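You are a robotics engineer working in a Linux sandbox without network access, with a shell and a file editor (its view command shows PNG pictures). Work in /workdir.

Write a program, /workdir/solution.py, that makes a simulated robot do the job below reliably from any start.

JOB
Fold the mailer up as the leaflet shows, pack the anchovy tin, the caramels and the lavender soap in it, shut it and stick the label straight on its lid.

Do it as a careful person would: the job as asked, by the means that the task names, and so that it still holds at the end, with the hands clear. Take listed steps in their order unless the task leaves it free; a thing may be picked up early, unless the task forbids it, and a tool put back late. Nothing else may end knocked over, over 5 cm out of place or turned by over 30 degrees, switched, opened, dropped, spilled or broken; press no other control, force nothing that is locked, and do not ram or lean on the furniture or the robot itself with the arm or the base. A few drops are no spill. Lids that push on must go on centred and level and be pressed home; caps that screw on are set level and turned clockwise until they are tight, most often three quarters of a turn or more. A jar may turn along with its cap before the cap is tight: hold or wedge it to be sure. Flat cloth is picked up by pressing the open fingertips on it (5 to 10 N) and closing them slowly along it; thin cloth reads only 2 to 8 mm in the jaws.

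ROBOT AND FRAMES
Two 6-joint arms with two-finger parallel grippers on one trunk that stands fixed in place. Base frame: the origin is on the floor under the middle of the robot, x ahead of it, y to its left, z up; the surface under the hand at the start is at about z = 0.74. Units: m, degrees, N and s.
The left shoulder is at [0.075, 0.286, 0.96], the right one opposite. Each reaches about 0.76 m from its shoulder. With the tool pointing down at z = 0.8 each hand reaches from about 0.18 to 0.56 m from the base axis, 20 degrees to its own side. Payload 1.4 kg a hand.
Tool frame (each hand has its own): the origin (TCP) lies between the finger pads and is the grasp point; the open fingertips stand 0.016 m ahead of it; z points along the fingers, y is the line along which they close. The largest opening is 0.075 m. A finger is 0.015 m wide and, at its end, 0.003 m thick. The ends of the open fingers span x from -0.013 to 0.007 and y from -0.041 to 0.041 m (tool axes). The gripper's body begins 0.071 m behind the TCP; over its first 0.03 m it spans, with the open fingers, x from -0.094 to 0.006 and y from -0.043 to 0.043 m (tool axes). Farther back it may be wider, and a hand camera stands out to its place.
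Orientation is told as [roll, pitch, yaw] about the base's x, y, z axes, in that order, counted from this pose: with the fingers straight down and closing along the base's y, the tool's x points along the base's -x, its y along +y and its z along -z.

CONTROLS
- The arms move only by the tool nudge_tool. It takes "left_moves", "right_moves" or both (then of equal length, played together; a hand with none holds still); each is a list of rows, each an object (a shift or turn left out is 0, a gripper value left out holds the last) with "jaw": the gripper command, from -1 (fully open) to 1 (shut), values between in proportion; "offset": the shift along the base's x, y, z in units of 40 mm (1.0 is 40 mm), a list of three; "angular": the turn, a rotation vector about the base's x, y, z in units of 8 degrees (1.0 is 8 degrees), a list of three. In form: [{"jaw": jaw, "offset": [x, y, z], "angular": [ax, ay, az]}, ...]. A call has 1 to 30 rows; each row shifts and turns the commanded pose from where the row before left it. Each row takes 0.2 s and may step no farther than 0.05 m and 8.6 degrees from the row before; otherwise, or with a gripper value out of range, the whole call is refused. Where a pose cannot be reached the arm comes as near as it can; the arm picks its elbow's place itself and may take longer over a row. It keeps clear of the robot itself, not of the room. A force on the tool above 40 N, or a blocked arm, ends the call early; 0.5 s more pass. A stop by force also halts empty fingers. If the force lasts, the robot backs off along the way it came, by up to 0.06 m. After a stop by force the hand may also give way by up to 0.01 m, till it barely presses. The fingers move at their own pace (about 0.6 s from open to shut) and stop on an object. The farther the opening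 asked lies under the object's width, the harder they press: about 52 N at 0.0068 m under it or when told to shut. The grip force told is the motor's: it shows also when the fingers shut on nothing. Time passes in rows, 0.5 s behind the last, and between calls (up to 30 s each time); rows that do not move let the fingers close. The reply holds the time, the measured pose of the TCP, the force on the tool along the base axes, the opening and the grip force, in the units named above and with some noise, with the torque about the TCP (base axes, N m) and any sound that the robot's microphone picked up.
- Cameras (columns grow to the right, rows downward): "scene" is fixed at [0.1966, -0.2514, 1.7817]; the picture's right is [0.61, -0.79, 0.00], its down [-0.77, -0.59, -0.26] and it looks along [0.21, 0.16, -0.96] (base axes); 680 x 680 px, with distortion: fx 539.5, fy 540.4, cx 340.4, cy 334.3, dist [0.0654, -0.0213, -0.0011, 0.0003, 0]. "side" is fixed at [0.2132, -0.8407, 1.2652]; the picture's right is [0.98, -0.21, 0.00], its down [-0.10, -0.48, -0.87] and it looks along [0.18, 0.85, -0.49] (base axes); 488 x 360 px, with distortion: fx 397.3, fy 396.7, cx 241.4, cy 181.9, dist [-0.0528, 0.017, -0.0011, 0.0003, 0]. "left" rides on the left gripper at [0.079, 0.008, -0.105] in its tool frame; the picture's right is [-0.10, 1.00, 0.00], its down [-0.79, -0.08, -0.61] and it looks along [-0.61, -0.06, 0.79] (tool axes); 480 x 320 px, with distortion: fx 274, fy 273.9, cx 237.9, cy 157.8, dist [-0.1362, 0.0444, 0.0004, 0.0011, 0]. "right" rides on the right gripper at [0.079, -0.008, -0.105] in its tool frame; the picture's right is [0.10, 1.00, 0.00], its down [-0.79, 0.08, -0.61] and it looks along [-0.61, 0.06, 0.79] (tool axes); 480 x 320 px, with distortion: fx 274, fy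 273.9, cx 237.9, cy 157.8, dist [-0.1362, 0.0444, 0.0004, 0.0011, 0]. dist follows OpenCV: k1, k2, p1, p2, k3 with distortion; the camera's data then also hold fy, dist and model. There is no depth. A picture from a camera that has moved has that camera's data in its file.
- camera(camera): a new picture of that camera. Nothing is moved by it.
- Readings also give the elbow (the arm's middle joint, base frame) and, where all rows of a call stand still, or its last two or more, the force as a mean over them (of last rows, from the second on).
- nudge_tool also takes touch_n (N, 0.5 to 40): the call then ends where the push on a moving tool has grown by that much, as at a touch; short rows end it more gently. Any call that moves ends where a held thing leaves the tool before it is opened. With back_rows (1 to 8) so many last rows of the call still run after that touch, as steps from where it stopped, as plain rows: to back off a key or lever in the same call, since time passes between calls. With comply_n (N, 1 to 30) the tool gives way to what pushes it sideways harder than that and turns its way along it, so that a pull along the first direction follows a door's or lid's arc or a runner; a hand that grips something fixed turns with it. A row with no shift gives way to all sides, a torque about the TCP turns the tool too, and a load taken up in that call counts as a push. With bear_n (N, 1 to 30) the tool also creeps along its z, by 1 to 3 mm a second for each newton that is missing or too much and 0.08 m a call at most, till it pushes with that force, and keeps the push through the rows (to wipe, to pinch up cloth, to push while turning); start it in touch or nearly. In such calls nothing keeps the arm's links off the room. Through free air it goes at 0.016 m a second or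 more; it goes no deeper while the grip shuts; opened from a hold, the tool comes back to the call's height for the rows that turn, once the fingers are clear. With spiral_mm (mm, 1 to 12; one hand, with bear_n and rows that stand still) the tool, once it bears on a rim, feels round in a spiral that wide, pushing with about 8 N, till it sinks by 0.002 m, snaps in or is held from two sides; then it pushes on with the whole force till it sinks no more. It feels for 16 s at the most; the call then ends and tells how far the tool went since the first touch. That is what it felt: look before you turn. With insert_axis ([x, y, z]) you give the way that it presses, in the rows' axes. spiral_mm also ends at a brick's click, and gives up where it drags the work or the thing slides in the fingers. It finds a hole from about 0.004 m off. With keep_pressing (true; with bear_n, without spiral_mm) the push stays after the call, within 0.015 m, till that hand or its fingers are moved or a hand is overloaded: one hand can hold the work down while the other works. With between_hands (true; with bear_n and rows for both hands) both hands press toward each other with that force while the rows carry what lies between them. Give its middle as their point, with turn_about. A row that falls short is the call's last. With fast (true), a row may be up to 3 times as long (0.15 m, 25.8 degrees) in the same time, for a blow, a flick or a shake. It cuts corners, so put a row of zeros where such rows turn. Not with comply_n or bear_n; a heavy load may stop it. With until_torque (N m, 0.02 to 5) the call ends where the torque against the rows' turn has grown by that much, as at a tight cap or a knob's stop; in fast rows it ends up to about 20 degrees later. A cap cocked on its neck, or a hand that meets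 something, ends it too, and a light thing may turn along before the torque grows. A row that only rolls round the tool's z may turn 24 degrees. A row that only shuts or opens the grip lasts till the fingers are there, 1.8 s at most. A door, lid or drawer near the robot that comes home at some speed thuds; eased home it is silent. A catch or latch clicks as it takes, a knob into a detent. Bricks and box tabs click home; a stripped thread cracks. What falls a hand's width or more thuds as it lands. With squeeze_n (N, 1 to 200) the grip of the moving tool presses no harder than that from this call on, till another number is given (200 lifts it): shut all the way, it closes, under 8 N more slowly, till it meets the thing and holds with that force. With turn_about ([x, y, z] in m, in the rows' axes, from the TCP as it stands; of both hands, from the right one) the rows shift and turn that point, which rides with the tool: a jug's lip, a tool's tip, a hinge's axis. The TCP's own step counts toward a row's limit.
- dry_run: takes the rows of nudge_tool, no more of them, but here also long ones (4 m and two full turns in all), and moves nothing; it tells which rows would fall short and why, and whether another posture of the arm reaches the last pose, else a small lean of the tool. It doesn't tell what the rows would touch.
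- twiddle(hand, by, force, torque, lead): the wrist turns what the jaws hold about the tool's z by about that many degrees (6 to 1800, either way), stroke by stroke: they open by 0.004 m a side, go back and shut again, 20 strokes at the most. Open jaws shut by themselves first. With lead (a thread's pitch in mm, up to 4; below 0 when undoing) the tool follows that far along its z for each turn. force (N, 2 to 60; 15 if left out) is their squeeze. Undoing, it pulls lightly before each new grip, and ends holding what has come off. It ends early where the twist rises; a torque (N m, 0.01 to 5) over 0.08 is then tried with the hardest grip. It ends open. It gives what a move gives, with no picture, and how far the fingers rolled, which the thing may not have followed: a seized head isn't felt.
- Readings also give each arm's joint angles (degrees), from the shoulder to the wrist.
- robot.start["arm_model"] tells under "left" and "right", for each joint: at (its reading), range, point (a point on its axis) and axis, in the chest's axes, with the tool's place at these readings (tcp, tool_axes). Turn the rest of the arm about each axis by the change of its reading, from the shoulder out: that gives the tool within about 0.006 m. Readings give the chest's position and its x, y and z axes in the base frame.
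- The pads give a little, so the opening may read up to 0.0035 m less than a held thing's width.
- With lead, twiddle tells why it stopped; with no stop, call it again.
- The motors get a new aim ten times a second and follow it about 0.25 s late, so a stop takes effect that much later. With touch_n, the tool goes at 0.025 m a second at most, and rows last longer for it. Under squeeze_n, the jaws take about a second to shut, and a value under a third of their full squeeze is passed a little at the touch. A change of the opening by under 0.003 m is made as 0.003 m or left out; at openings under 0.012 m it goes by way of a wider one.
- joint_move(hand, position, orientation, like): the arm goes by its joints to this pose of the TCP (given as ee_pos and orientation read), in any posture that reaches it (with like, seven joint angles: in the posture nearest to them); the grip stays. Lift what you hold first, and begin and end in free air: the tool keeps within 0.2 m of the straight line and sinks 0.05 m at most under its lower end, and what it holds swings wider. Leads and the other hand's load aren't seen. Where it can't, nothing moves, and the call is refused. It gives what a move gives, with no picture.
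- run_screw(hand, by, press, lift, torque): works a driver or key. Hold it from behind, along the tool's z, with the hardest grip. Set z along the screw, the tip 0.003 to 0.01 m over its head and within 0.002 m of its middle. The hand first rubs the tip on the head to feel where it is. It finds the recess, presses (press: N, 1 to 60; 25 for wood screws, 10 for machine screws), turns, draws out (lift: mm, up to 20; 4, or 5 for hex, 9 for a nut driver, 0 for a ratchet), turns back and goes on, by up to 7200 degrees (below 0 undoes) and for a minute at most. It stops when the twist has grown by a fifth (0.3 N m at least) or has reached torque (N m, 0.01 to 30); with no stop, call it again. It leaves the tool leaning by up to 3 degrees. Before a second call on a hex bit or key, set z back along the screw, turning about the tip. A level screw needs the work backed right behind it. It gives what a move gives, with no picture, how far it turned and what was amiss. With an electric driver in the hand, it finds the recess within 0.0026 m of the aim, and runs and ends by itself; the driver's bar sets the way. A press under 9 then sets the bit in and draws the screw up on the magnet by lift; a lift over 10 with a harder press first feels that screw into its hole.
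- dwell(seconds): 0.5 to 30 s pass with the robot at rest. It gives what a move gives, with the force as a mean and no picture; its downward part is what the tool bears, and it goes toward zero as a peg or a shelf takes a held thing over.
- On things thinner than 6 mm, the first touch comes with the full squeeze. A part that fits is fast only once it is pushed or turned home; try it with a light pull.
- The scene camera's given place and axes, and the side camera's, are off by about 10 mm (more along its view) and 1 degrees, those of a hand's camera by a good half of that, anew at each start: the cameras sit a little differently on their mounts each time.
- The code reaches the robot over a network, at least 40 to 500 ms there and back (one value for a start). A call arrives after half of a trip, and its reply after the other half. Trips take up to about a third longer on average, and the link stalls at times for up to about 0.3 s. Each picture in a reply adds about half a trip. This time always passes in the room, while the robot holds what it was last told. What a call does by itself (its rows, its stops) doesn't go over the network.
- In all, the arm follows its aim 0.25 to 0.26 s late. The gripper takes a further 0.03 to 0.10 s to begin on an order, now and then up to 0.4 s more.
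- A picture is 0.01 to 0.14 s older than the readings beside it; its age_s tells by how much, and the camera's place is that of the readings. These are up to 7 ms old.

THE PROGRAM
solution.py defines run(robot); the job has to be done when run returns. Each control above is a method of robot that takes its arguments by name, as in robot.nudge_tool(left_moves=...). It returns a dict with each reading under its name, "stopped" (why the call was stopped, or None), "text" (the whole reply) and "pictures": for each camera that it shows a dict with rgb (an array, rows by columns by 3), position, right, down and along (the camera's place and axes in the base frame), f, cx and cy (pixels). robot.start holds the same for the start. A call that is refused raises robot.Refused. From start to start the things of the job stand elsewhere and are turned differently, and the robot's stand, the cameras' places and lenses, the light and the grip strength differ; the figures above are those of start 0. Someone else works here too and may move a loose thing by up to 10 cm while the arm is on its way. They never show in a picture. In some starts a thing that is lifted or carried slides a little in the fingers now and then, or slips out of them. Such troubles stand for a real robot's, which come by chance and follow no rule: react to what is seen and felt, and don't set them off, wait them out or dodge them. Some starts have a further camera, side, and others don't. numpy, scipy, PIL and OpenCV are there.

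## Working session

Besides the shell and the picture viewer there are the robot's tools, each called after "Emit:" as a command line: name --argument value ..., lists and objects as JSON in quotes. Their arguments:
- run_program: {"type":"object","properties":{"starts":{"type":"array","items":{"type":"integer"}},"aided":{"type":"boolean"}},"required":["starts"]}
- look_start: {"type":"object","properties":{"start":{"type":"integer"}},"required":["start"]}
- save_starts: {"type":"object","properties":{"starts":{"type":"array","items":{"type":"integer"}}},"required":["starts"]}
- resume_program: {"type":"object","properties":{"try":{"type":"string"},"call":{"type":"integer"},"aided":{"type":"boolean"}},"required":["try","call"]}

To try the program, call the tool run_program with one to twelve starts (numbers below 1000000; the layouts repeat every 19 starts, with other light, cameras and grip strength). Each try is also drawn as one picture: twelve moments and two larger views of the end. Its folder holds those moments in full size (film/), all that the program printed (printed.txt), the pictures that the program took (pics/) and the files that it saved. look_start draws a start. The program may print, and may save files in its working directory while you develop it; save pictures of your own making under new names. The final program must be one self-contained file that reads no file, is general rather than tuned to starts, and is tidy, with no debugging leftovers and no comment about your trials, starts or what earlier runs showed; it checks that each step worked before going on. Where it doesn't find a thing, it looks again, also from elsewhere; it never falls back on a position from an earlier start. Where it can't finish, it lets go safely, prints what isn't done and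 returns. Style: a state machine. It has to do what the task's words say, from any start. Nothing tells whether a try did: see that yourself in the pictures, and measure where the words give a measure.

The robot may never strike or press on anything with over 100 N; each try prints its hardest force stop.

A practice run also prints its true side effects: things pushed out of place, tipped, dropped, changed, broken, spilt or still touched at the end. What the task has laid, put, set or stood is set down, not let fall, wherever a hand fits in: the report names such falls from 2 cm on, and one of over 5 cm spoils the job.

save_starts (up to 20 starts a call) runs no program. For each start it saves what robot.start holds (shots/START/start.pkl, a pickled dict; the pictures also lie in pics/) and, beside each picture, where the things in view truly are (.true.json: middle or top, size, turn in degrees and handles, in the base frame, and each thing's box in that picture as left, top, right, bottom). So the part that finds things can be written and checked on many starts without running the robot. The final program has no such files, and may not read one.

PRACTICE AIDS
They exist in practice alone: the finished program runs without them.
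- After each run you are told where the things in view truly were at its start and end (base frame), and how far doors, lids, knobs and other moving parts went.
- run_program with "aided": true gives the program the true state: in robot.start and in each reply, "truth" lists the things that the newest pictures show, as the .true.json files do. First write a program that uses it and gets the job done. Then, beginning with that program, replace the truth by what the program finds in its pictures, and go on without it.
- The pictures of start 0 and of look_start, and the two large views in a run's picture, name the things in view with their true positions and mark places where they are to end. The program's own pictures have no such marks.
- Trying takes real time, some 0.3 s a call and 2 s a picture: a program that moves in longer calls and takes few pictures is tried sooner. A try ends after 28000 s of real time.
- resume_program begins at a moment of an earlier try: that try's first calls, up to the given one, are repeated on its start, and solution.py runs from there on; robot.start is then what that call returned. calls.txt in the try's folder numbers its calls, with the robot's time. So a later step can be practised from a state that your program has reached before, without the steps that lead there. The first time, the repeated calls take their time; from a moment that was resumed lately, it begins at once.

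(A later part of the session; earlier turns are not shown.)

Emit:
run_program --starts '[324,327,321,209,23,210,36,38]' --aided true

```text
start 324: the program ran to its end; ended at 510 s after 348 calls; force stops 0; side effects: none; picture: runs/118_start324/film.png
truly, at the start (base frame, m): mailer middle [0.272, 0.178, 0.741], turned -104.0 degrees; anchovy tin middle [0.459, 0.404, 0.749], turned -3.0 degrees; mailer inside top [0.275, 0.177, 0.743], turned -104.0 degrees; caramels middle [0.498, 0.548, 0.749], turned -111.0 degrees; lavender soap middle [0.343, -0.112, 0.749], turned -152.0 degrees; label middle [0.464, -0.121, 0.815], turned -120.0 degrees; mailer right wall top middle [0.232, 0.018, 0.741], turned to 0.0 degrees (shut 90.0, open 0.0); mailer left inner wall middle [0.32, 0.371, 0.741], turned to 0.0 degrees (shut 90.0, open 0.0); mailer right inner wall middle [0.223, -0.015, 0.741], turned to 0.0 degrees (shut 90.0, open 0.0); mailer right outer wall middle [0.24, 0.052, 0.741], turned to -0.0 degrees (shut 90.0, open 0.0); mailer right back ear middle [0.329, 0.039, 0.741], turned to 0.0 degrees (shut 90.0, open 0.0); mailer left wall top middle [0.311, 0.338, 0.741], turned to 0.0 degrees (shut 90.0, open 0.0); mailer left outer wall middle [0.303, 0.304, 0.741], turned to -0.0 degrees (shut 90.0, open 0.0); mailer right front ear middle [0.156, 0.082, 0.741], turned to -0.0 degrees (shut 90.0, open 0.0); mailer right lid wing middle [0.42, 0.028, 0.741], turned to 0.0 degrees (shut 90.0, open 0.0); mailer left front ear middle [0.214, 0.317, 0.741], turned to -0.0 degrees (shut 90.0, open 0.0)
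truly, at the end (base frame, m): mailer middle [0.36, 0.173, 0.741], turned -47.0 degrees; anchovy tin middle [0.365, 0.585, 0.749], turned -3.0 degrees; mailer inside top [0.363, 0.176, 0.743], turned -47.0 degrees; caramels middle [0.498, 0.548, 0.749], turned -111.0 degrees; lavender soap middle [0.362, -0.275, 0.749], turned -154.0 degrees; label middle [0.464, -0.121, 0.815], turned -120.0 degrees; mailer left lid wing middle [0.381, 0.342, 0.84], turned to 6.4 degrees (shut 90.0, open 0.0); mailer left back ear middle [0.335, 0.314, 0.765], turned to 0.0 degrees (shut 90.0, open 0.0); mailer right front ear middle [0.38, 0.027, 0.758], turned to -0.0 degrees (shut 90.0, open 0.0); mailer left inner wall middle [0.225, 0.319, 0.742], turned to -0.0 degrees (shut 90.0, open 0.0); mailer left wall top middle [0.248, 0.294, 0.742], turned to 0.0 degrees (shut 90.0, open 0.0); mailer tuck flap middle [0.494, 0.297, 0.906], turned to -0.0 degrees (shut 90.0, open 0.0); mailer left outer wall middle [0.272, 0.268, 0.742], turned to 0.5 degrees (shut 90.0, open 0.0); mailer lid middle [0.457, 0.262, 0.838], turned to 0.9 degrees (shut 90.0, open 0.0); label feeder middle [0.496, -0.139, 0.777], turned -120.0 degrees; mailer front wall middle [0.298, 0.115, 0.759], turned to 34.2 degrees (shut 90.0, open 0.0)
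truly, parts that move: mailer right wall top turns from 90 (shut) to 0 (open) degrees: 0 at the start, -0.1 to 0.2 on the way, -0.1 at the end; mailer left inner wall turns from 90 (shut) to 0 (open) degrees: 0 at the start, 0 to 0 on the way, -0 at the end; mailer right inner wall turns from 90 (shut) to 0 (open) degrees: 0 at the start, 0 to 0.1 on the way, 0.1 at the end; mailer right outer wall turns from 90 (shut) to 0 (open) degrees: -0 at the start, -0 to 3 on the way, 0.7 at the end; mailer right back ear turns from 90 (shut) to 0 (open) degrees: 0 at the start, 0 to 0.4 on the way, 0.4 at the end; mailer left wall top turns from 90 (shut) to 0 (open) degrees: 0 at the start, 0 to 0 on the way, 0 at the end; mailer left outer wall turns from 90 (shut) to 0 (open) degrees: -0 at the start, -0 to 3.2 on the way, 0.5 at the end; mailer right front ear turns from 90 (shut) to 0 (open) degrees: -0 at the start, -0 to -0 on the way, -0 at the end

start 327: the program ran to its end; ended at 1009 s after 525 calls; force stops 0; side effects: none; picture: runs/118_start327/film.png
truly, at the start (base frame, m): mailer middle [0.262, 0.04, 0.741], turned -99.0 degrees; anchovy tin middle [0.199, 0.459, 0.749], turned -31.0 degrees; mailer inside top [0.266, 0.039, 0.743], turned -99.0 degrees; caramels middle [0.388, 0.367, 0.749], turned 9.0 degrees; lavender soap middle [0.271, -0.293, 0.749], turned 42.0 degrees; label middle [0.389, -0.264, 0.815], turned -83.0 degrees; mailer right back ear middle [0.33, -0.094, 0.741], turned to 0.0 degrees (shut 90.0, open 0.0); mailer left inner wall middle [0.294, 0.236, 0.741], turned to 0.0 degrees (shut 90.0, open 0.0); mailer left wall top middle [0.289, 0.203, 0.741], turned to 0.0 degrees (shut 90.0, open 0.0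); mailer left outer wall middle [0.283, 0.168, 0.741], turned to -0.0 degrees (shut 90.0, open 0.0); mailer right outer wall middle [0.241, -0.088, 0.741], turned to -0.0 degrees (shut 90.0, open 0.0); mailer right wall top middle [0.235, -0.123, 0.741], turned to 0.0 degrees (shut 90.0, open 0.0); mailer left back ear middle [0.37, 0.145, 0.741], turned to 0.0 degrees (shut 90.0, open 0.0); mailer right lid wing middle [0.422, -0.098, 0.741], turned to 0.0 degrees (shut 90.0, open 0.0); mailer right inner wall middle [0.23, -0.157, 0.741], turned to 0.0 degrees (shut 90.0, open 0.0); mailer back wall middle [0.352, 0.025, 0.741], turned to -0.0 degrees (shut 90.0, open 0.0)
truly, at the end (base frame, m): mailer middle [0.354, 0.199, 0.741], turned -55.0 degrees; anchovy tin middle [0.199, 0.459, 0.749], turned -31.0 degrees; mailer inside top [0.358, 0.201, 0.743], turned -55.0 degrees; caramels middle [0.376, 0.629, 0.749], turned 10.0 degrees; lavender soap middle [0.271, -0.293, 0.749], turned 42.0 degrees; label middle [0.389, -0.264, 0.815], turned -83.0 degrees; mailer left lid wing middle [0.401, 0.366, 0.837], turned to 1.4 degrees (shut 90.0, open 0.0); mailer left back ear middle [0.349, 0.343, 0.765], turned to 0.0 degrees (shut 90.0, open 0.0); mailer left inner wall middle [0.241, 0.362, 0.742], turned to -0.0 degrees (shut 90.0, open 0.0); mailer right front ear middle [0.354, 0.051, 0.757], turned to -0.0 degrees (shut 90.0, open 0.0); mailer left wall top middle [0.26, 0.334, 0.742], turned to -0.0 degrees (shut 90.0, open 0.0); mailer left outer wall middle [0.28, 0.305, 0.742], turned to 0.5 degrees (shut 90.0, open 0.0); mailer front wall middle [0.284, 0.15, 0.758], turned to 32.0 degrees (shut 90.0, open 0.0); mailer lid middle [0.464, 0.275, 0.836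], turned to 0.9 degrees (shut 90.0, open 0.0); mailer left front ear middle [0.216, 0.25, 0.758], turned to 0.1 degrees (shut 90.0, open 0.0); mailer tuck flap middle [0.508, 0.305, 0.903], turned to 0.0 degrees (shut 90.0, open 0.0)
truly, parts that move: mailer right back ear turns from 90 (shut) to 0 (open) degrees: 0 at the start, 0 to 0.1 on the way, -0 at the end; mailer left inner wall turns from 90 (shut) to 0 (open) degrees: 0 at the start, 0 to 0 on the way, -0 at the end; mailer left wall top turns from 90 (shut) to 0 (open) degrees: 0 at the start, 0 to 0 on the way, -0 at the end; mailer left outer wall turns from 90 (shut) to 0 (open) degrees: -0 at the start, -0 to 2.6 on the way, 0.5 at the end; mailer right outer wall turns from 90 (shut) to 0 (open) degrees: -0 at the start, -0 to 2.5 on the way, 0.6 at the end; mailer right wall top turns from 90 (shut) to 0 (open) degrees: 0 at the start, -0.1 to 0.1 on the way, -0 at the end; mailer left back ear turns from 90 (shut) to 0 (open) degrees: 0 at the start, -0.1 to 0.1 on the way, 0 at the end; mailer right lid wing turns from 90 (shut) to 0 (open) degrees: 0 at the start, 0 to 0.5 on the way, 0.4 at the end

start 321: the program ran to its end; ended at 329 s after 174 calls; force stops 0; side effects: none; picture: runs/118_start321/film.png
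truly, at the start (base frame, m): mailer middle [0.382, -0.047, 0.741], turned -53.0 degrees; anchovy tin middle [0.43, 0.351, 0.749], turned 74.0 degrees; mailer inside top [0.386, -0.044, 0.743], turned -53.0 degrees; caramels middle [0.312, 0.268, 0.749], turned -127.0 degrees; lavender soap middle [0.624, -0.251, 0.749], turned -39.0 degrees; label middle [0.489, -0.431, 0.815], turned -110.0 degrees; mailer left wall top middle [0.284, 0.086, 0.741], turned to 0.0 degrees (shut 90.0, open 0.0); mailer left inner wall middle [0.264, 0.113, 0.741], turned to 0.0 degrees (shut 90.0, open 0.0); mailer left outer wall middle [0.305, 0.058, 0.741], turned to -0.0 degrees (shut 90.0, open 0.0); mailer left back ear middle [0.382, 0.104, 0.741], turned to 0.0 degrees (shut 90.0, open 0.0); mailer left front ear middle [0.239, -0.003, 0.741], turned to -0.0 degrees (shut 90.0, open 0.0); mailer front wall middle [0.31, -0.101, 0.741], turned to 0.0 degrees (shut 90.0, open 0.0); mailer left lid wing middle [0.461, 0.149, 0.741], turned to 0.0 degrees (shut 90.0, open 0.0); mailer right front ear middle [0.383, -0.197, 0.741], turned to -0.0 degrees (shut 90.0, open 0.0); mailer back wall middle [0.455, 0.007, 0.741], turned to -0.0 degrees (shut 90.0, open 0.0); mailer right outer wall middle [0.46, -0.151, 0.741], turned to -0.0 degrees (shut 90.0, open 0.0)
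truly, at the end (base frame, m): mailer middle [0.393, -0.043, 0.741], turned -51.0 degrees; anchovy tin middle [0.43, 0.351, 0.749], turned 74.0 degrees; mailer inside top [0.396, -0.041, 0.743], turned -51.0 degrees; caramels middle [0.312, 0.268, 0.749], turned -127.0 degrees; lavender soap middle [0.624, -0.251, 0.749], turned -39.0 degrees; label middle [0.489, -0.431, 0.815], turned -110.0 degrees; mailer left lid wing middle [0.422, 0.123, 0.841], turned to 3.6 degrees (shut 90.0, open 0.0); mailer left back ear middle [0.375, 0.099, 0.766], turned to 1.3 degrees (shut 90.0, open 0.0); mailer left inner wall middle [0.267, 0.111, 0.743], turned to -0.0 degrees (shut 90.0, open 0.0); mailer right front ear middle [0.404, -0.19, 0.759], turned to -0.0 degrees (shut 90.0, open 0.0); mailer left wall top middle [0.288, 0.085, 0.742], turned to -0.0 degrees (shut 90.0, open 0.0); mailer left outer wall middle [0.31, 0.057, 0.742], turned to 0.6 degrees (shut 90.0, open 0.0); mailer front wall middle [0.327, -0.097, 0.76], turned to 35.9 degrees (shut 90.0, open 0.0); mailer tuck flap middle [0.53, 0.069, 0.909], turned to 0.0 degrees (shut 90.0, open 0.0); mailer lid middle [0.493, 0.038, 0.84], turned to 0.9 degrees (shut 90.0, open 0.0); mailer left front ear middle [0.251, -0.002, 0.759], turned to -0.0 degrees (shut 90.0, open 0.0)
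truly, parts that move: mailer left wall top turns from 90 (shut) to 0 (open) degrees: 0 at the start, 0 to 0 on the way, -0 at the end; mailer left inner wall turns from 90 (shut) to 0 (open) degrees: 0 at the start, 0 to 0 on the way, -0 at the end; mailer left outer wall turns from 90 (shut) to 0 (open) degrees: -0 at the start, -0 to 2.8 on the way, 0.6 at the end; mailer left back ear turns from 90 (shut) to 0 (open) degrees: 0 at the start, -1.7 to 1.3 on the way, 1.3 at the end; mailer left front ear turns from 90 (shut) to 0 (open) degrees: -0 at the start, -0 to -0 on the way, -0 at the end; mailer front wall turns from 90 (shut) to 0 (open) degrees: 0 at the start, 0 to 65.7 on the way, 35.9 at the end; mailer left lid wing turns from 90 (shut) to 0 (open) degrees: 0 at the start, 0 to 15.3 on the way, 3.6 at the end; mailer right front ear turns from 90 (shut) to 0 (open) degrees: -0 at the start, -0 to -0 on the way, -0 at the end

start 209: the program ran to its end; ended at 500 s after 296 calls; force stops 0; side effects: none; picture: runs/118_start209/film.png
truly, at the start (base frame, m): mailer middle [0.416, -0.055, 0.741], turned -89.0 degrees; anchovy tin middle [0.647, 0.217, 0.749], turned 6.0 degrees; mailer inside top [0.42, -0.055, 0.743], turned -89.0 degrees; caramels middle [0.363, 0.35, 0.749], turned -70.0 degrees; lavender soap middle [0.34, -0.371, 0.749], turned -23.0 degrees; label middle [0.469, -0.357, 0.815], turned -68.0 degrees; label feeder middle [0.503, -0.344, 0.777], turned -68.0 degrees; mailer right inner wall middle [0.42, -0.254, 0.741], turned to 0.0 degrees (shut 90.0, open 0.0); mailer left inner wall middle [0.412, 0.144, 0.741], turned to 0.0 degrees (shut 90.0, open 0.0); mailer right front ear middle [0.329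, -0.178, 0.741], turned to -0.0 degrees (shut 90.0, open 0.0); mailer right wall top middle [0.419, -0.22, 0.741], turned to 0.0 degrees (shut 90.0, open 0.0); mailer left wall top middle [0.413, 0.11, 0.741], turned to 0.0 degrees (shut 90.0, open 0.0); mailer right outer wall middle [0.418, -0.185, 0.741], turned to -0.0 degrees (shut 90.0, open 0.0)
truly, at the end (base frame, m): mailer middle [0.411, 0.073, 0.741], turned -91.0 degrees; anchovy tin middle [0.593, 0.483, 0.749], turned 6.0 degrees; mailer inside top [0.415, 0.073, 0.743], turned -91.0 degrees; caramels middle [0.341, 0.502, 0.749], turned -70.0 degrees; lavender soap middle [0.34, -0.371, 0.749], turned -23.0 degrees; label middle [0.469, -0.357, 0.815], turned -68.0 degrees; mailer left inner wall middle [0.415, 0.272, 0.743], turned to 0.0 degrees (shut 90.0, open 0.0); mailer right inner wall middle [0.407, -0.126, 0.742], turned to 0.0 degrees (shut 90.0, open 0.0); mailer left front ear middle [0.33, 0.196, 0.759], turned to 0.0 degrees (shut 90.0, open 0.0); mailer left wall top middle [0.415, 0.238, 0.742], turned to 0.1 degrees (shut 90.0, open 0.0); mailer right front ear middle [0.325, -0.046, 0.759], turned to -0.0 degrees (shut 90.0, open 0.0); mailer right wall top middle [0.408, -0.092, 0.742], turned to -0.1 degrees (shut 90.0, open 0.0); mailer left outer wall middle [0.414, 0.203, 0.742], turned to 0.7 degrees (shut 90.0, open 0.0); mailer right outer wall middle [0.408, -0.057, 0.742], turned to 0.5 degrees (shut 90.0, open 0.0); mailer right back ear middle [0.486, -0.05, 0.765], turned to 0.0 degrees (shut 90.0, open 0.0); mailer left back ear middle [0.491, 0.193, 0.765], turned to -0.0 degrees (shut 90.0, open 0.0)
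truly, parts that move: mailer right inner wall turns from 90 (shut) to 0 (open) degrees: 0 at the start, 0 to 0.1 on the way, 0 at the end; mailer left inner wall turns from 90 (shut) to 0 (open) degrees: 0 at the start, 0 to 0.1 on the way, 0 at the end; mailer right front ear turns from 90 (shut) to 0 (open) degrees: -0 at the start, -0 to -0 on the way, -0 at the end; mailer right wall top turns from 90 (shut) to 0 (open) degrees: 0 at the start, -0.1 to 0 on the way, -0.1 at the end; mailer left wall top turns from 90 (shut) to 0 (open) degrees: 0 at the start, -0.1 to 0.1 on the way, 0.1 at the end; mailer right outer wall turns from 90 (shut) to 0 (open) degrees: -0 at the start, -0 to 2.5 on the way, 0.5 at the end; mailer left outer wall turns from 90 (shut) to 0 (open) degrees: -0 at the start, -0 to 2.3 on the way, 0.7 at the end; mailer left front ear turns from 90 (shut) to 0 (open) degrees: -0 at the start, -0 to -0 on the way, 0 at the end

start 23: the program ran to its end; ended at 480 s after 310 calls; force stops 0; side effects: none; picture: runs/118_start23/film.png
truly, at the start (base frame, m): mailer middle [0.262, 0.04, 0.741], turned -99.0 degrees; anchovy tin middle [0.199, 0.458, 0.749], turned -31.0 degrees; mailer inside top [0.266, 0.039, 0.743], turned -99.0 degrees; caramels middle [0.388, 0.367, 0.749], turned 9.0 degrees; lavender soap middle [0.271, -0.293, 0.749], turned 42.0 degrees; label middle [0.389, -0.264, 0.815], turned -83.0 degrees; mailer left outer wall middle [0.283, 0.168, 0.741], turned to -0.0 degrees (shut 90.0, open 0.0); mailer left wall top middle [0.289, 0.202, 0.741], turned to 0.0 degrees (shut 90.0, open 0.0); label feeder middle [0.426, -0.26, 0.777], turned -83.0 degrees; mailer left inner wall middle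 [0.295, 0.236, 0.741], turned to 0.0 degrees (shut 90.0, open 0.0); mailer left back ear middle [0.37, 0.145, 0.741], turned to 0.0 degrees (shut 90.0, open 0.0); mailer left front ear middle [0.194, 0.174, 0.741], turned to -0.0 degrees (shut 90.0, open 0.0); mailer back wall middle [0.352, 0.025, 0.741], turned to -0.0 degrees (shut 90.0, open 0.0); mailer front wall middle [0.173, 0.055, 0.741], turned to 0.0 degrees (shut 90.0, open 0.0); mailer left lid wing middle [0.458, 0.119, 0.741], turned to 0.0 degrees (shut 90.0, open 0.0); mailer lid middle [0.439, 0.011, 0.741], turned to -0.0 degrees (shut 90.0, open 0.0)
truly, at the end (base frame, m): mailer middle [0.369, 0.198, 0.741], turned -50.0 degrees; anchovy tin middle [0.199, 0.458, 0.749], turned -31.0 degrees; mailer inside top [0.372, 0.201, 0.743], turned -50.0 degrees; caramels middle [0.357, 0.63, 0.749], turned 8.0 degrees; lavender soap middle [0.271, -0.293, 0.749], turned 42.0 degrees; label middle [0.389, -0.264, 0.815], turned -83.0 degrees; mailer left lid wing middle [0.398, 0.367, 0.839], turned to 4.6 degrees (shut 90.0, open 0.0); mailer left back ear middle [0.35, 0.341, 0.765], turned to 0.0 degrees (shut 90.0, open 0.0); mailer right front ear middle [0.383, 0.052, 0.758], turned to -0.0 degrees (shut 90.0, open 0.0); mailer left inner wall middle [0.241, 0.351, 0.743], turned to -0.0 degrees (shut 90.0, open 0.0); mailer left wall top middle [0.263, 0.324, 0.742], turned to 0.1 degrees (shut 90.0, open 0.0); mailer left outer wall middle [0.286, 0.298, 0.742], turned to 0.5 degrees (shut 90.0, open 0.0); mailer tuck flap middle [0.509, 0.316, 0.906], turned to 0.0 degrees (shut 90.0, open 0.0); mailer front wall middle [0.305, 0.144, 0.759], turned to 33.8 degrees (shut 90.0, open 0.0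); mailer lid middle [0.47, 0.283, 0.838], turned to 0.9 degrees (shut 90.0, open 0.0); label feeder middle [0.426, -0.26, 0.777], turned -83.0 degrees
truly, parts that move: mailer left outer wall turns from 90 (shut) to 0 (open) degrees: -0 at the start, -0 to 3.1 on the way, 0.5 at the end; mailer left wall top turns from 90 (shut) to 0 (open) degrees: 0 at the start, 0 to 0.1 on the way, 0.1 at the end; mailer left inner wall turns from 90 (shut) to 0 (open) degrees: 0 at the start, 0 to 0 on the way, -0 at the end; mailer left back ear turns from 90 (shut) to 0 (open) degrees: 0 at the start, -1.8 to 0.3 on the way, 0 at the end; mailer left front ear turns from 90 (shut) to 0 (open) degrees: -0 at the start, -0 to -0 on the way, 0 at the end; mailer back wall turns from 90 (shut) to 0 (open) degrees: -0 at the start, -0 to 100.3 on the way, 52.4 at the end; mailer front wall turns from 90 (shut) to 0 (open) degrees: 0 at the start, -0.8 to 73.4 on the way, 33.8 at the end; mailer left lid wing turns from 90 (shut) to 0 (open) degrees: 0 at the start, 0 to 16.3 on the way, 4.6 at the end

start 210: the program ran to its end; ended at 534 s after 333 calls; force stops 0; side effects: none; picture: runs/118_start210/film.png
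truly, at the start (base frame, m): mailer middle [0.272, 0.178, 0.741], turned -104.0 degrees; anchovy tin middle [0.459, 0.404, 0.749], turned -3.0 degrees; mailer inside top [0.275, 0.177, 0.743], turned -104.0 degrees; caramels middle [0.498, 0.548, 0.749], turned -111.0 degrees; lavender soap middle [0.343, -0.112, 0.749], turned -152.0 degrees; label middle [0.464, -0.121, 0.815], turned -120.0 degrees; mailer left inner wall middle [0.32, 0.371, 0.741], turned to 0.0 degrees (shut 90.0, open 0.0); mailer left wall top middle [0.311, 0.338, 0.741], turned to 0.0 degrees (shut 90.0, open 0.0); mailer right wall top middle [0.232, 0.018, 0.741], turned to 0.0 degrees (shut 90.0, open 0.0); mailer right inner wall middle [0.223, -0.015, 0.741], turned to 0.0 degrees (shut 90.0, open 0.0); mailer right outer wall middle [0.24, 0.052, 0.741], turned to -0.0 degrees (shut 90.0, open 0.0); mailer left outer wall middle [0.303, 0.304, 0.741], turned to -0.0 degrees (shut 90.0, open 0.0); mailer right back ear middle [0.329, 0.039, 0.741], turned to 0.0 degrees (shut 90.0, open 0.0); mailer left back ear middle [0.387, 0.274, 0.741], turned to 0.0 degrees (shut 90.0, open 0.0); mailer left front ear middle [0.214, 0.317, 0.741], turned to -0.0 degrees (shut 90.0, open 0.0); mailer right front ear middle [0.156, 0.082, 0.741], turned to -0.0 degrees (shut 90.0, open 0.0)
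truly, at the end (base frame, m): mailer middle [0.354, 0.173, 0.741], turned -51.0 degrees; anchovy tin middle [0.365, 0.582, 0.749], turned -3.0 degrees; mailer inside top [0.357, 0.175, 0.743], turned -51.0 degrees; caramels middle [0.498, 0.548, 0.749], turned -111.0 degrees; lavender soap middle [0.406, -0.252, 0.749], turned -172.0 degrees; label middle [0.464, -0.121, 0.815], turned -120.0 degrees; mailer left lid wing middle [0.386, 0.341, 0.839], turned to 4.7 degrees (shut 90.0, open 0.0); mailer left back ear middle [0.337, 0.316, 0.765], turned to 0.0 degrees (shut 90.0, open 0.0); mailer right front ear middle [0.367, 0.027, 0.76], turned to 0.0 degrees (shut 90.0, open 0.0); mailer left inner wall middle [0.228, 0.327, 0.742], turned to -0.0 degrees (shut 90.0, open 0.0); mailer left wall top middle [0.25, 0.3, 0.742], turned to 0.0 degrees (shut 90.0, open 0.0); mailer left outer wall middle [0.272, 0.273, 0.742], turned to 0.5 degrees (shut 90.0, open 0.0); mailer tuck flap middle [0.496, 0.289, 0.905], turned to -0.0 degrees (shut 90.0, open 0.0); mailer lid middle [0.456, 0.257, 0.837], turned to 0.9 degrees (shut 90.0, open 0.0); label feeder middle [0.496, -0.139, 0.777], turned -120.0 degrees; mailer front wall middle [0.289, 0.12, 0.76], turned to 37.4 degrees (shut 90.0, open 0.0)
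truly, parts that move: mailer left inner wall turns from 90 (shut) to 0 (open) degrees: 0 at the start, 0 to 0 on the way, -0 at the end; mailer left wall top turns from 90 (shut) to 0 (open) degrees: 0 at the start, 0 to 0 on the way, 0 at the end; mailer right wall top turns from 90 (shut) to 0 (open) degrees: 0 at the start, 0 to 0.1 on the way, 0.1 at the end; mailer right inner wall turns from 90 (shut) to 0 (open) degrees: 0 at the start, 0 to 0 on the way, -0 at the end; mailer right outer wall turns from 90 (shut) to 0 (open) degrees: -0 at the start, -0 to 3.1 on the way, 0.7 at the end; mailer left outer wall turns from 90 (shut) to 0 (open) degrees: -0 at the start, -0 to 3.3 on the way, 0.5 at the end; mailer right back ear turns from 90 (shut) to 0 (open) degrees: 0 at the start, 0 to 0.4 on the way, 0.4 at the end; mailer left back ear turns from 90 (shut) to 0 (open) degrees: 0 at the start, -1.8 to 0.3 on the way, 0 at the end

start 36: the program ran to its end; ended at 442 s after 225 calls; force stops 0; side effects: none; picture: runs/118_start36/film.png
truly, at the start (base frame, m): mailer middle [0.382, -0.047, 0.741], turned -53.0 degrees; anchovy tin middle [0.43, 0.351, 0.749], turned 74.0 degrees; mailer inside top [0.386, -0.044, 0.743], turned -53.0 degrees; caramels middle [0.312, 0.268, 0.749], turned -127.0 degrees; lavender soap middle [0.624, -0.251, 0.749], turned -39.0 degrees; label middle [0.489, -0.431, 0.815], turned -110.0 degrees; mailer left wall top middle [0.284, 0.086, 0.741], turned to 0.0 degrees (shut 90.0, open 0.0); mailer right front ear middle [0.383, -0.197, 0.741], turned to -0.0 degrees (shut 90.0, open 0.0); mailer left outer wall middle [0.305, 0.058, 0.741], turned to -0.0 degrees (shut 90.0, open 0.0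); mailer left inner wall middle [0.264, 0.113, 0.741], turned to 0.0 degrees (shut 90.0, open 0.0); mailer left back ear middle [0.382, 0.104, 0.741], turned to 0.0 degrees (shut 90.0, open 0.0); mailer right outer wall middle [0.46, -0.151, 0.741], turned to -0.0 degrees (shut 90.0, open 0.0); mailer left front ear middle [0.239, -0.003, 0.741], turned to -0.0 degrees (shut 90.0, open 0.0); mailer right wall top middle [0.481, -0.179, 0.741], turned to 0.0 degrees (shut 90.0, open 0.0); mailer front wall middle [0.31, -0.101, 0.741], turned to 0.0 degrees (shut 90.0, open 0.0); mailer right inner wall middle [0.501, -0.207, 0.741], turned to 0.0 degrees (shut 90.0, open 0.0)
truly, at the end (base frame, m): mailer middle [0.394, -0.047, 0.741], turned -51.0 degrees; anchovy tin middle [0.43, 0.351, 0.749], turned 74.0 degrees; mailer inside top [0.397, -0.045, 0.743], turned -51.0 degrees; caramels middle [0.312, 0.268, 0.749], turned -127.0 degrees; lavender soap middle [0.624, -0.251, 0.749], turned -39.0 degrees; label middle [0.489, -0.431, 0.815], turned -110.0 degrees; mailer left lid wing middle [0.427, 0.12, 0.84], turned to 7.4 degrees (shut 90.0, open 0.0); mailer left back ear middle [0.379, 0.096, 0.765], turned to 0.0 degrees (shut 90.0, open 0.0); mailer left inner wall middle [0.27, 0.109, 0.743], turned to -0.0 degrees (shut 90.0, open 0.0); mailer right front ear middle [0.405, -0.194, 0.76], turned to -0.0 degrees (shut 90.0, open 0.0); mailer left wall top middle [0.292, 0.082, 0.742], turned to -0.0 degrees (shut 90.0, open 0.0); mailer left outer wall middle [0.313, 0.055, 0.742], turned to 0.6 degrees (shut 90.0, open 0.0); mailer front wall middle [0.329, -0.099, 0.76], turned to 37.0 degrees (shut 90.0, open 0.0); mailer lid middle [0.497, 0.035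, 0.837], turned to 0.9 degrees (shut 90.0, open 0.0); mailer tuck flap middle [0.537, 0.067, 0.906], turned to 0.0 degrees (shut 90.0, open 0.0); mailer left front ear middle [0.254, -0.004, 0.76], turned to -0.0 degrees (shut 90.0, open 0.0)
truly, parts that move: mailer left wall top turns from 90 (shut) to 0 (open) degrees: 0 at the start, 0 to 0 on the way, -0 at the end; mailer right front ear turns from 90 (shut) to 0 (open) degrees: -0 at the start, -0 to -0 on the way, -0 at the end; mailer left outer wall turns from 90 (shut) to 0 (open) degrees: -0 at the start, -0 to 3 on the way, 0.6 at the end; mailer left inner wall turns from 90 (shut) to 0 (open) degrees: 0 at the start, 0 to 0 on the way, -0 at the end; mailer left back ear turns from 90 (shut) to 0 (open) degrees: 0 at the start, 0 to 0.3 on the way, 0 at the end; mailer right outer wall turns from 90 (shut) to 0 (open) degrees: -0 at the start, -0 to 2.8 on the way, 0.6 at the end; mailer left front ear turns from 90 (shut) to 0 (open) degrees: -0 at the start, -0 to -0 on the way, -0 at the end; mailer right wall top turns from 90 (shut) to 0 (open) degrees: 0 at the start, 0 to 0 on the way, -0 at the end

start 38: the program ran to its end; ended at 482 s after 327 calls; force stops 0; side effects: none; picture: runs/118_start38/film.png
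truly, at the start (base frame, m): mailer middle [0.416, -0.055, 0.741], turned -89.0 degrees; anchovy tin middle [0.647, 0.217, 0.749], turned 6.0 degrees; mailer inside top [0.42, -0.055, 0.743], turned -89.0 degrees; caramels middle [0.363, 0.35, 0.749], turned -70.0 degrees; lavender soap middle [0.34, -0.371, 0.749], turned -23.0 degrees; label middle [0.469, -0.357, 0.815], turned -68.0 degrees; mailer left front ear middle [0.324, 0.064, 0.741], turned to -0.0 degrees (shut 90.0, open 0.0); mailer right front ear middle [0.329, -0.178, 0.741], turned to -0.0 degrees (shut 90.0, open 0.0); mailer front wall middle [0.326, -0.057, 0.741], turned to 0.0 degrees (shut 90.0, open 0.0); mailer right outer wall middle [0.418, -0.185, 0.741], turned to -0.0 degrees (shut 90.0, open 0.0); mailer left outer wall middle [0.413, 0.075, 0.741], turned to -0.0 degrees (shut 90.0, open 0.0); mailer left wall top middle [0.413, 0.11, 0.741], turned to 0.0 degrees (shut 90.0, open 0.0); mailer right wall top middle [0.419, -0.22, 0.741], turned to 0.0 degrees (shut 90.0, open 0.0); mailer left inner wall middle [0.412, 0.144, 0.741], turned to 0.0 degrees (shut 90.0, open 0.0); mailer right inner wall middle [0.42, -0.254, 0.741], turned to 0.0 degrees (shut 90.0, open 0.0); mailer right back ear middle [0.507, -0.174, 0.741], turned to 0.0 degrees (shut 90.0, open 0.0)
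truly, at the end (base frame, m): mailer middle [0.414, 0.077, 0.741], turned -90.0 degrees; anchovy tin middle [0.604, 0.472, 0.749], turned 6.0 degrees; mailer inside top [0.418, 0.077, 0.743], turned -90.0 degrees; caramels middle [0.298, 0.498, 0.749], turned -70.0 degrees; lavender soap middle [0.34, -0.371, 0.749], turned -23.0 degrees; label middle [0.469, -0.357, 0.815], turned -68.0 degrees; mailer left inner wall middle [0.413, 0.277, 0.743], turned to 0.1 degrees (shut 90.0, open 0.0); mailer right inner wall middle [0.415, -0.122, 0.742], turned to 0.1 degrees (shut 90.0, open 0.0); mailer left wall top middle [0.414, 0.242, 0.742], turned to 0.0 degrees (shut 90.0, open 0.0); mailer right front ear middle [0.33, -0.044, 0.758], turned to 0.0 degrees (shut 90.0, open 0.0); mailer left front ear middle [0.329, 0.198, 0.758], turned to 0.0 degrees (shut 90.0, open 0.0); mailer right wall top middle [0.415, -0.087, 0.742], turned to -0.1 degrees (shut 90.0, open 0.0); mailer left outer wall middle [0.414, 0.207, 0.742], turned to 0.7 degrees (shut 90.0, open 0.0); mailer right outer wall middle [0.415, -0.053, 0.742], turned to 0.5 degrees (shut 90.0, open 0.0); mailer left back ear middle [0.491, 0.199, 0.765], turned to 0.0 degrees (shut 90.0, open 0.0); mailer right back ear middle [0.492, -0.043, 0.765], turned to -0.0 degrees (shut 90.0, open 0.0)
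truly, parts that move: mailer left front ear turns from 90 (shut) to 0 (open) degrees: -0 at the start, -0 to -0 on the way, 0 at the end; mailer right front ear turns from 90 (shut) to 0 (open) degrees: -0 at the start, -0 to -0 on the way, 0 at the end; mailer front wall turns from 90 (shut) to 0 (open) degrees: 0 at the start, 0 to 68.8 on the way, 32.9 at the end; mailer right outer wall turns from 90 (shut) to 0 (open) degrees: -0 at the start, -0 to 2.3 on the way, 0.5 at the end; mailer left outer wall turns from 90 (shut) to 0 (open) degrees: -0 at the start, -0 to 2.4 on the way, 0.7 at the end; mailer left wall top turns from 90 (shut) to 0 (open) degrees: 0 at the start, -0.1 to 0.1 on the way, 0 at the end; mailer right wall top turns from 90 (shut) to 0 (open) degrees: 0 at the start, -0.1 to 0.1 on the way, -0.1 at the end; mailer left inner wall turns from 90 (shut) to 0 (open) degrees: 0 at the start, 0 to 0.1 on the way, 0.1 at the end
```

```bash
cd /workdir; cp /tmp/sol_116.py solution.py; for s in 324 327 321 209 23 210 36 38; do echo "#### $s"; grep -h "HACK\|==\|pressed\|!!\|\] to \|rooms\|While\|END\|case \| held" runs/118_start$s/trace.txt | sed 's/  */ /g' | cut -c1-140; done
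```

```text
#### 324
 [54] rooms [-62.4 -69.5]
 [54] to [370. 130.] 52 in 19
 !! the lavender soap has moved ['arrange', 'clear', 'clear_away', 'drag', 'near_good']
While arranging (crease the front and back walls): the lavender soap has moved
 [100] case floor 0 0.99
 [100] rooms [-63.3 -69.2]
 [100] to [345. 170.] 44 in 12
 [232] rooms [ 0.2 -721. ]
 [232] == crease the front and back walls ('right',)
 [274] held r [ 6.4 -29.4 156. ] miss [1.5 0.6 0.5] felt [1.5 0.1 0.3]
 [281] pressed r [-108.8 -28.6 2.9] miss [6.6 3.1 2.8] felt [4.6 0.4 0.6]
 [294] held r [-71.8 -28.1 45.5] miss [-4.9 -2.4 0.4] felt [ 2.1 -0.9 3.7]
 [309] case floor 0 1.02
 [309] rooms [ 22. -1023.3]
 [309] == raise the back wall ('left', 105)
 [333] held l [ 34.3 114.6 102.2] miss [-0.3 -0.4 -2.1] felt [-1.7 -1.1 -1.2]
END arranging 348 844s 08:15 BW=52 FW=34 LLW=6 | 360 173 741 y43 t0
#### 327
 [82] rooms [-58.9 -55.7]
 [82] to [360. 200.] 36 in 21
 [232] rooms [ 5.3 -693.1]
 [232] == crease the front and back walls ('right',)
 !! the front edge of the blank didn't come up ['drive', 'advance', 'working', 'crease_walls', 'expect']
While working (crease the front and back walls): the front edge of the blank didn't come up
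 [316] case floor 0 0.74
 [316] case back 0 0.71
 [316] case back 0 0.75
 [316] case floor 0 0.70
 [316] case back 0 0.71
 [316] case floor 0 0.70
 [316] case back 0 0.71
 [316] case floor 0 0.70
 [348] rooms [ 6.9 -705.2]
 [348] == crease the front and back walls ('right',)
 !! stopped in row 7 (right hand): the arm was blocked (hand on something outside); the commanded pose is now the measured one ['follow', 'f
While working (crease the front and back walls): stopped in row 7 (right hand): the arm was blocked (hand on something outside); the command
 [392] case floor 0 0.53
 [392] case back 0 0.77
 [392] case back 0 0.77
 [392] case floor 0 0.50
 [392] case back 0 0.77
 [392] case floor 0 0.50
 [392] case back 0 0.77
 [392] case floor 0 0.50
 [424] rooms [ 6.8 -709.4]
 [424] == crease the front and back walls ('right',)
 [451] held r [ 8.7 -29.7 157.1] miss [-1.4 0.9 -0.8] felt [ 0.4 -0.1 0.4]
 [458] pressed r [-107.3 -30.9 5.1] miss [5. 5.5 0.6] felt [ 4.9 0.8 -0.4]
 [472] held r [-69.8 -32.5 47.4] miss [-6.8 2. -1.6] felt [ 2.8 -0.3 2.9]
 [487] case floor 0 0.79
 [487] case back 0 0.51
 [487] case back 0 0.00
 [487] case floor 0 0.76
 [487] case back 0 0.51
 [487] case floor 0 0.76
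 [487] case back 0 0.52
 [487] case floor 0 0.76
 [487] rooms [ 22. -790.3]
 [487] == raise the back wall ('left', 105)
 [510] held l [ 36.7 115.1 103.2] miss [-2.7 -0.9 -3.1] felt [-2.1 -0.9 -1.1]
END arranging 525 1496s 08:25 BW=51 FW=32 | 354 199 741 y35 t0
#### 321
 [58] rooms [ 11. -214.6]
 [58] == crease the front and back walls ('right',)
 [101] held r [ 7.6 -32.8 156.5] miss [-0.3 4. -0.3] felt [ 1.6 0.7 -1.2]
 [108] pressed r [-104. -28. 2.8] miss [1.8 2.5 2.9] felt [3.9 0.4 2. ]
 [119] held r [-70.6 -29.1 46.4] miss [-6.1 -1.4 -0.6] felt [ 2.3 -0.5 1.6]
 [134] case floor 0 1.02
 [134] rooms [ 11.3 -937.2]
 [134] == raise the back wall ('left', 105)
 [159] held l [ 32. 115.1 97.1] miss [ 2. -0.9 3. ] felt [-1. 2.7 1.9]
END arranging 174 546s 08:09 BW=54 FW=36 LLW=4 | 393 -43 741 y39 t0
#### 209
 [58] rooms [-1. -1.]
 [58] to [390. 70.] 0 in 8
 [166] rooms [16.6 19.1]
 [166] == crease the front and back walls ('left',)
 [226] held l [ 7.5 29.4 155.5] miss [-0.3 -0.5 0.7] felt [ 0.2 -0.1 0.4]
 [233] pressed l [-101. 28.6 3.1] miss [-1.2 -3.1 2.6] felt [2.5 0.2 4.1]
 [242] held l [-74.6 29.7 46.7] miss [-2.1 0.8 -0.8] felt [1.5 0.2 1.5]
 [257] case floor 0 1.02
 [257] rooms [ 2.3 22. ]
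 [257] == raise the back wall ('right', 105)
 [281] held r [ 33.9 -115.1 96.8] miss [0.1 0.8 3.3] felt [-2.2 0.3 -0.8]
END arranging 296 807s 08:14 BW=52 FW=37 RLW=5? | 411 73 741 y-1 t0
#### 23
 [58] rooms [-62.2 -56.4]
 [58] to [355. 200.] 40 in 22
 [190] rooms [ 8.7 -759.9]
 [190] == crease the front and back walls ('right',)
 [235] held r [ 9.3 -31. 152.2] miss [-2.1 2.2 4.1] felt [-0. -0.1 1.8]
 [242] pressed r [-108.6 -33.5 2.7] miss [6.3 8.1 3. ] felt [ 5. 1.2 -0.1]
 [255] held r [-68. -32.5 45.7] miss [-8.6 2. 0.2] felt [ 1.8 -0.2 3.9]
 [270] case floor 0 0.91
 [270] rooms [ 22. -983.9]
 [270] == raise the back wall ('left', 105)
 [295] held l [ 33.3 116.5 103.3] miss [ 0.7 -2.3 -3.2] felt [-1.7 -3.6 -2.7]
END arranging 310 833s 08:14 BW=52 FW=34 LLW=5 | 369 198 741 y40 t0
#### 210
 [54] rooms [-61.1 -68.4]
 [54] to [370. 140.] 52 in 18
 !! the lavender soap has moved ['arrange', 'clear', 'clear_away', 'drag', 'near_good']
While arranging (crease the front and back walls): the lavender soap has moved
 [100] case floor 0 1.01
 [100] rooms [-62.1 -68.3]
 [100] to [340. 170.] 40 in 12
 [216] rooms [ 0.4 -637.9]
 [216] == crease the front and back walls ('right',)
 [258] held r [ 7.9 -28.6 155.3] miss [-0.5 -0.2 1.1] felt [ 0.5 -0.3 0.8]
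 [265] pressed r [-104.3 -31.1 2.3] miss [2.1 5.6 3.4] felt [3.2 0.4 2.1]
 [279] held r [-72. -28.8 43.3] miss [-4.7 -1.7 2.6] felt [ 1.3 -1. 4.1]
 [294] case floor 0 0.94
 [294] rooms [ 20.1 -866.3]
 [294] == raise the back wall ('left', 105)
 [318] held l [ 34.7 114.6 100.7] miss [-0.7 -0.3 -0.6] felt [-2.5 -0.4 -0.9]
END arranging 333 856s 08:14 BW=52 FW=37 LLW=5 | 354 173 741 y39 t0
#### 36
HACK: weak first back crease
 [58] rooms [ 15. -213.3]
 [58] == crease the front and back walls ('right',)
 [94] held r [-95.4 -31.5 59. ] miss [-3.3 2.6 -0.7] felt [ 2.7 0.6 -2.4]
 [101] pressed r [-104.7 -26.8 3.4] miss [2.4 1.4 2.3] felt [3.7 0.2 1.5]
 [115] held r [-70.6 -28.9 46.2] miss [-6.1 -1.6 -0.3] felt [ 1.8 -0.6 1.6]
 [130] case floor 0 0.60
 [130] case back 0 0.99
 [130] rooms [ 9.5 -266.9]
 [130] == crease the front and back walls ('right',)
 [155] held r [ 35.5 -29.1 159.5] miss [ 0. 2.3 -1.4] felt [ 1.2 0.4 -1.1]
 [162] pressed r [-85.6 -25.9 16.8] miss [-12.8 0.4 -4.6] felt [ 1.9 -0.2 -0.2]
 [171] held r [-78.4 -29.1 43.8] miss [ 1.7 -1.4 2. ] felt [ 1.5 -0.3 0.9]
 [186] case floor 0 0.94
 [186] rooms [ 11.6 -928. ]
 [186] == raise the back wall ('left', 105)
 [210] held l [ 32.6 116.1 97. ] miss [ 1.4 -1.9 3.1] felt [-1.3 2. 1.1]
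END arranging 225 729s 08:13 BW=52 FW=37 LLW=7 | 394 -47 741 y39 t0
#### 38
HACK: weak first back crease
 [58] rooms [0.2 0.2]
 [58] to [385. 80.] 0 in 8
 [158] rooms [14.1 20.7]
 [158] == crease the front and back walls ('left',)
 [195] held l [-89.4 24.9 61. ] miss [-9.3 4. -2.7] felt [-1.4 2.2 4.4]
 [202] pressed l [-103.6 27.3 3. ] miss [ 1.4 -1.8 2.7] felt [3.4 0.4 2.1]
 [216] held l [-68.2 27.3 49.2] miss [-8.4 3.2 -3.3] felt [1.6 1. 3. ]
 [231] case floor 0 0.66
 [231] case back 0 0.99
 [231] rooms [20.9 9.3]
 [231] == crease the front and back walls ('right',)
 [256] held r [ 37.8 -22.4 160.8] miss [-1. -4.2 -2.9] felt [ 1.1 -0.7 -0.6]
 [263] pressed r [-85.9 -22.9 19.9] miss [-11.4 -2.5 -6.4] felt [ 2.2 0.5 -0.4]
 [271] held r [-77.5 -26. 39.8] miss [ 0.8 -4.5 6.1] felt [ 0.5 -2.2 4.7]
 [286] case floor 0 1.02
 [286] rooms [ 3.1 22. ]
 [286] == raise the back wall ('right', 105)
 [312] held r [ 32.6 -115.2 92.6] miss [1.5 1. 7.5] felt [-2.3 -0.2 -0.1]
END arranging 327 797s 08:14 BW=52 FW=33 RLW=8? | 414 77 741 y0 t0
```

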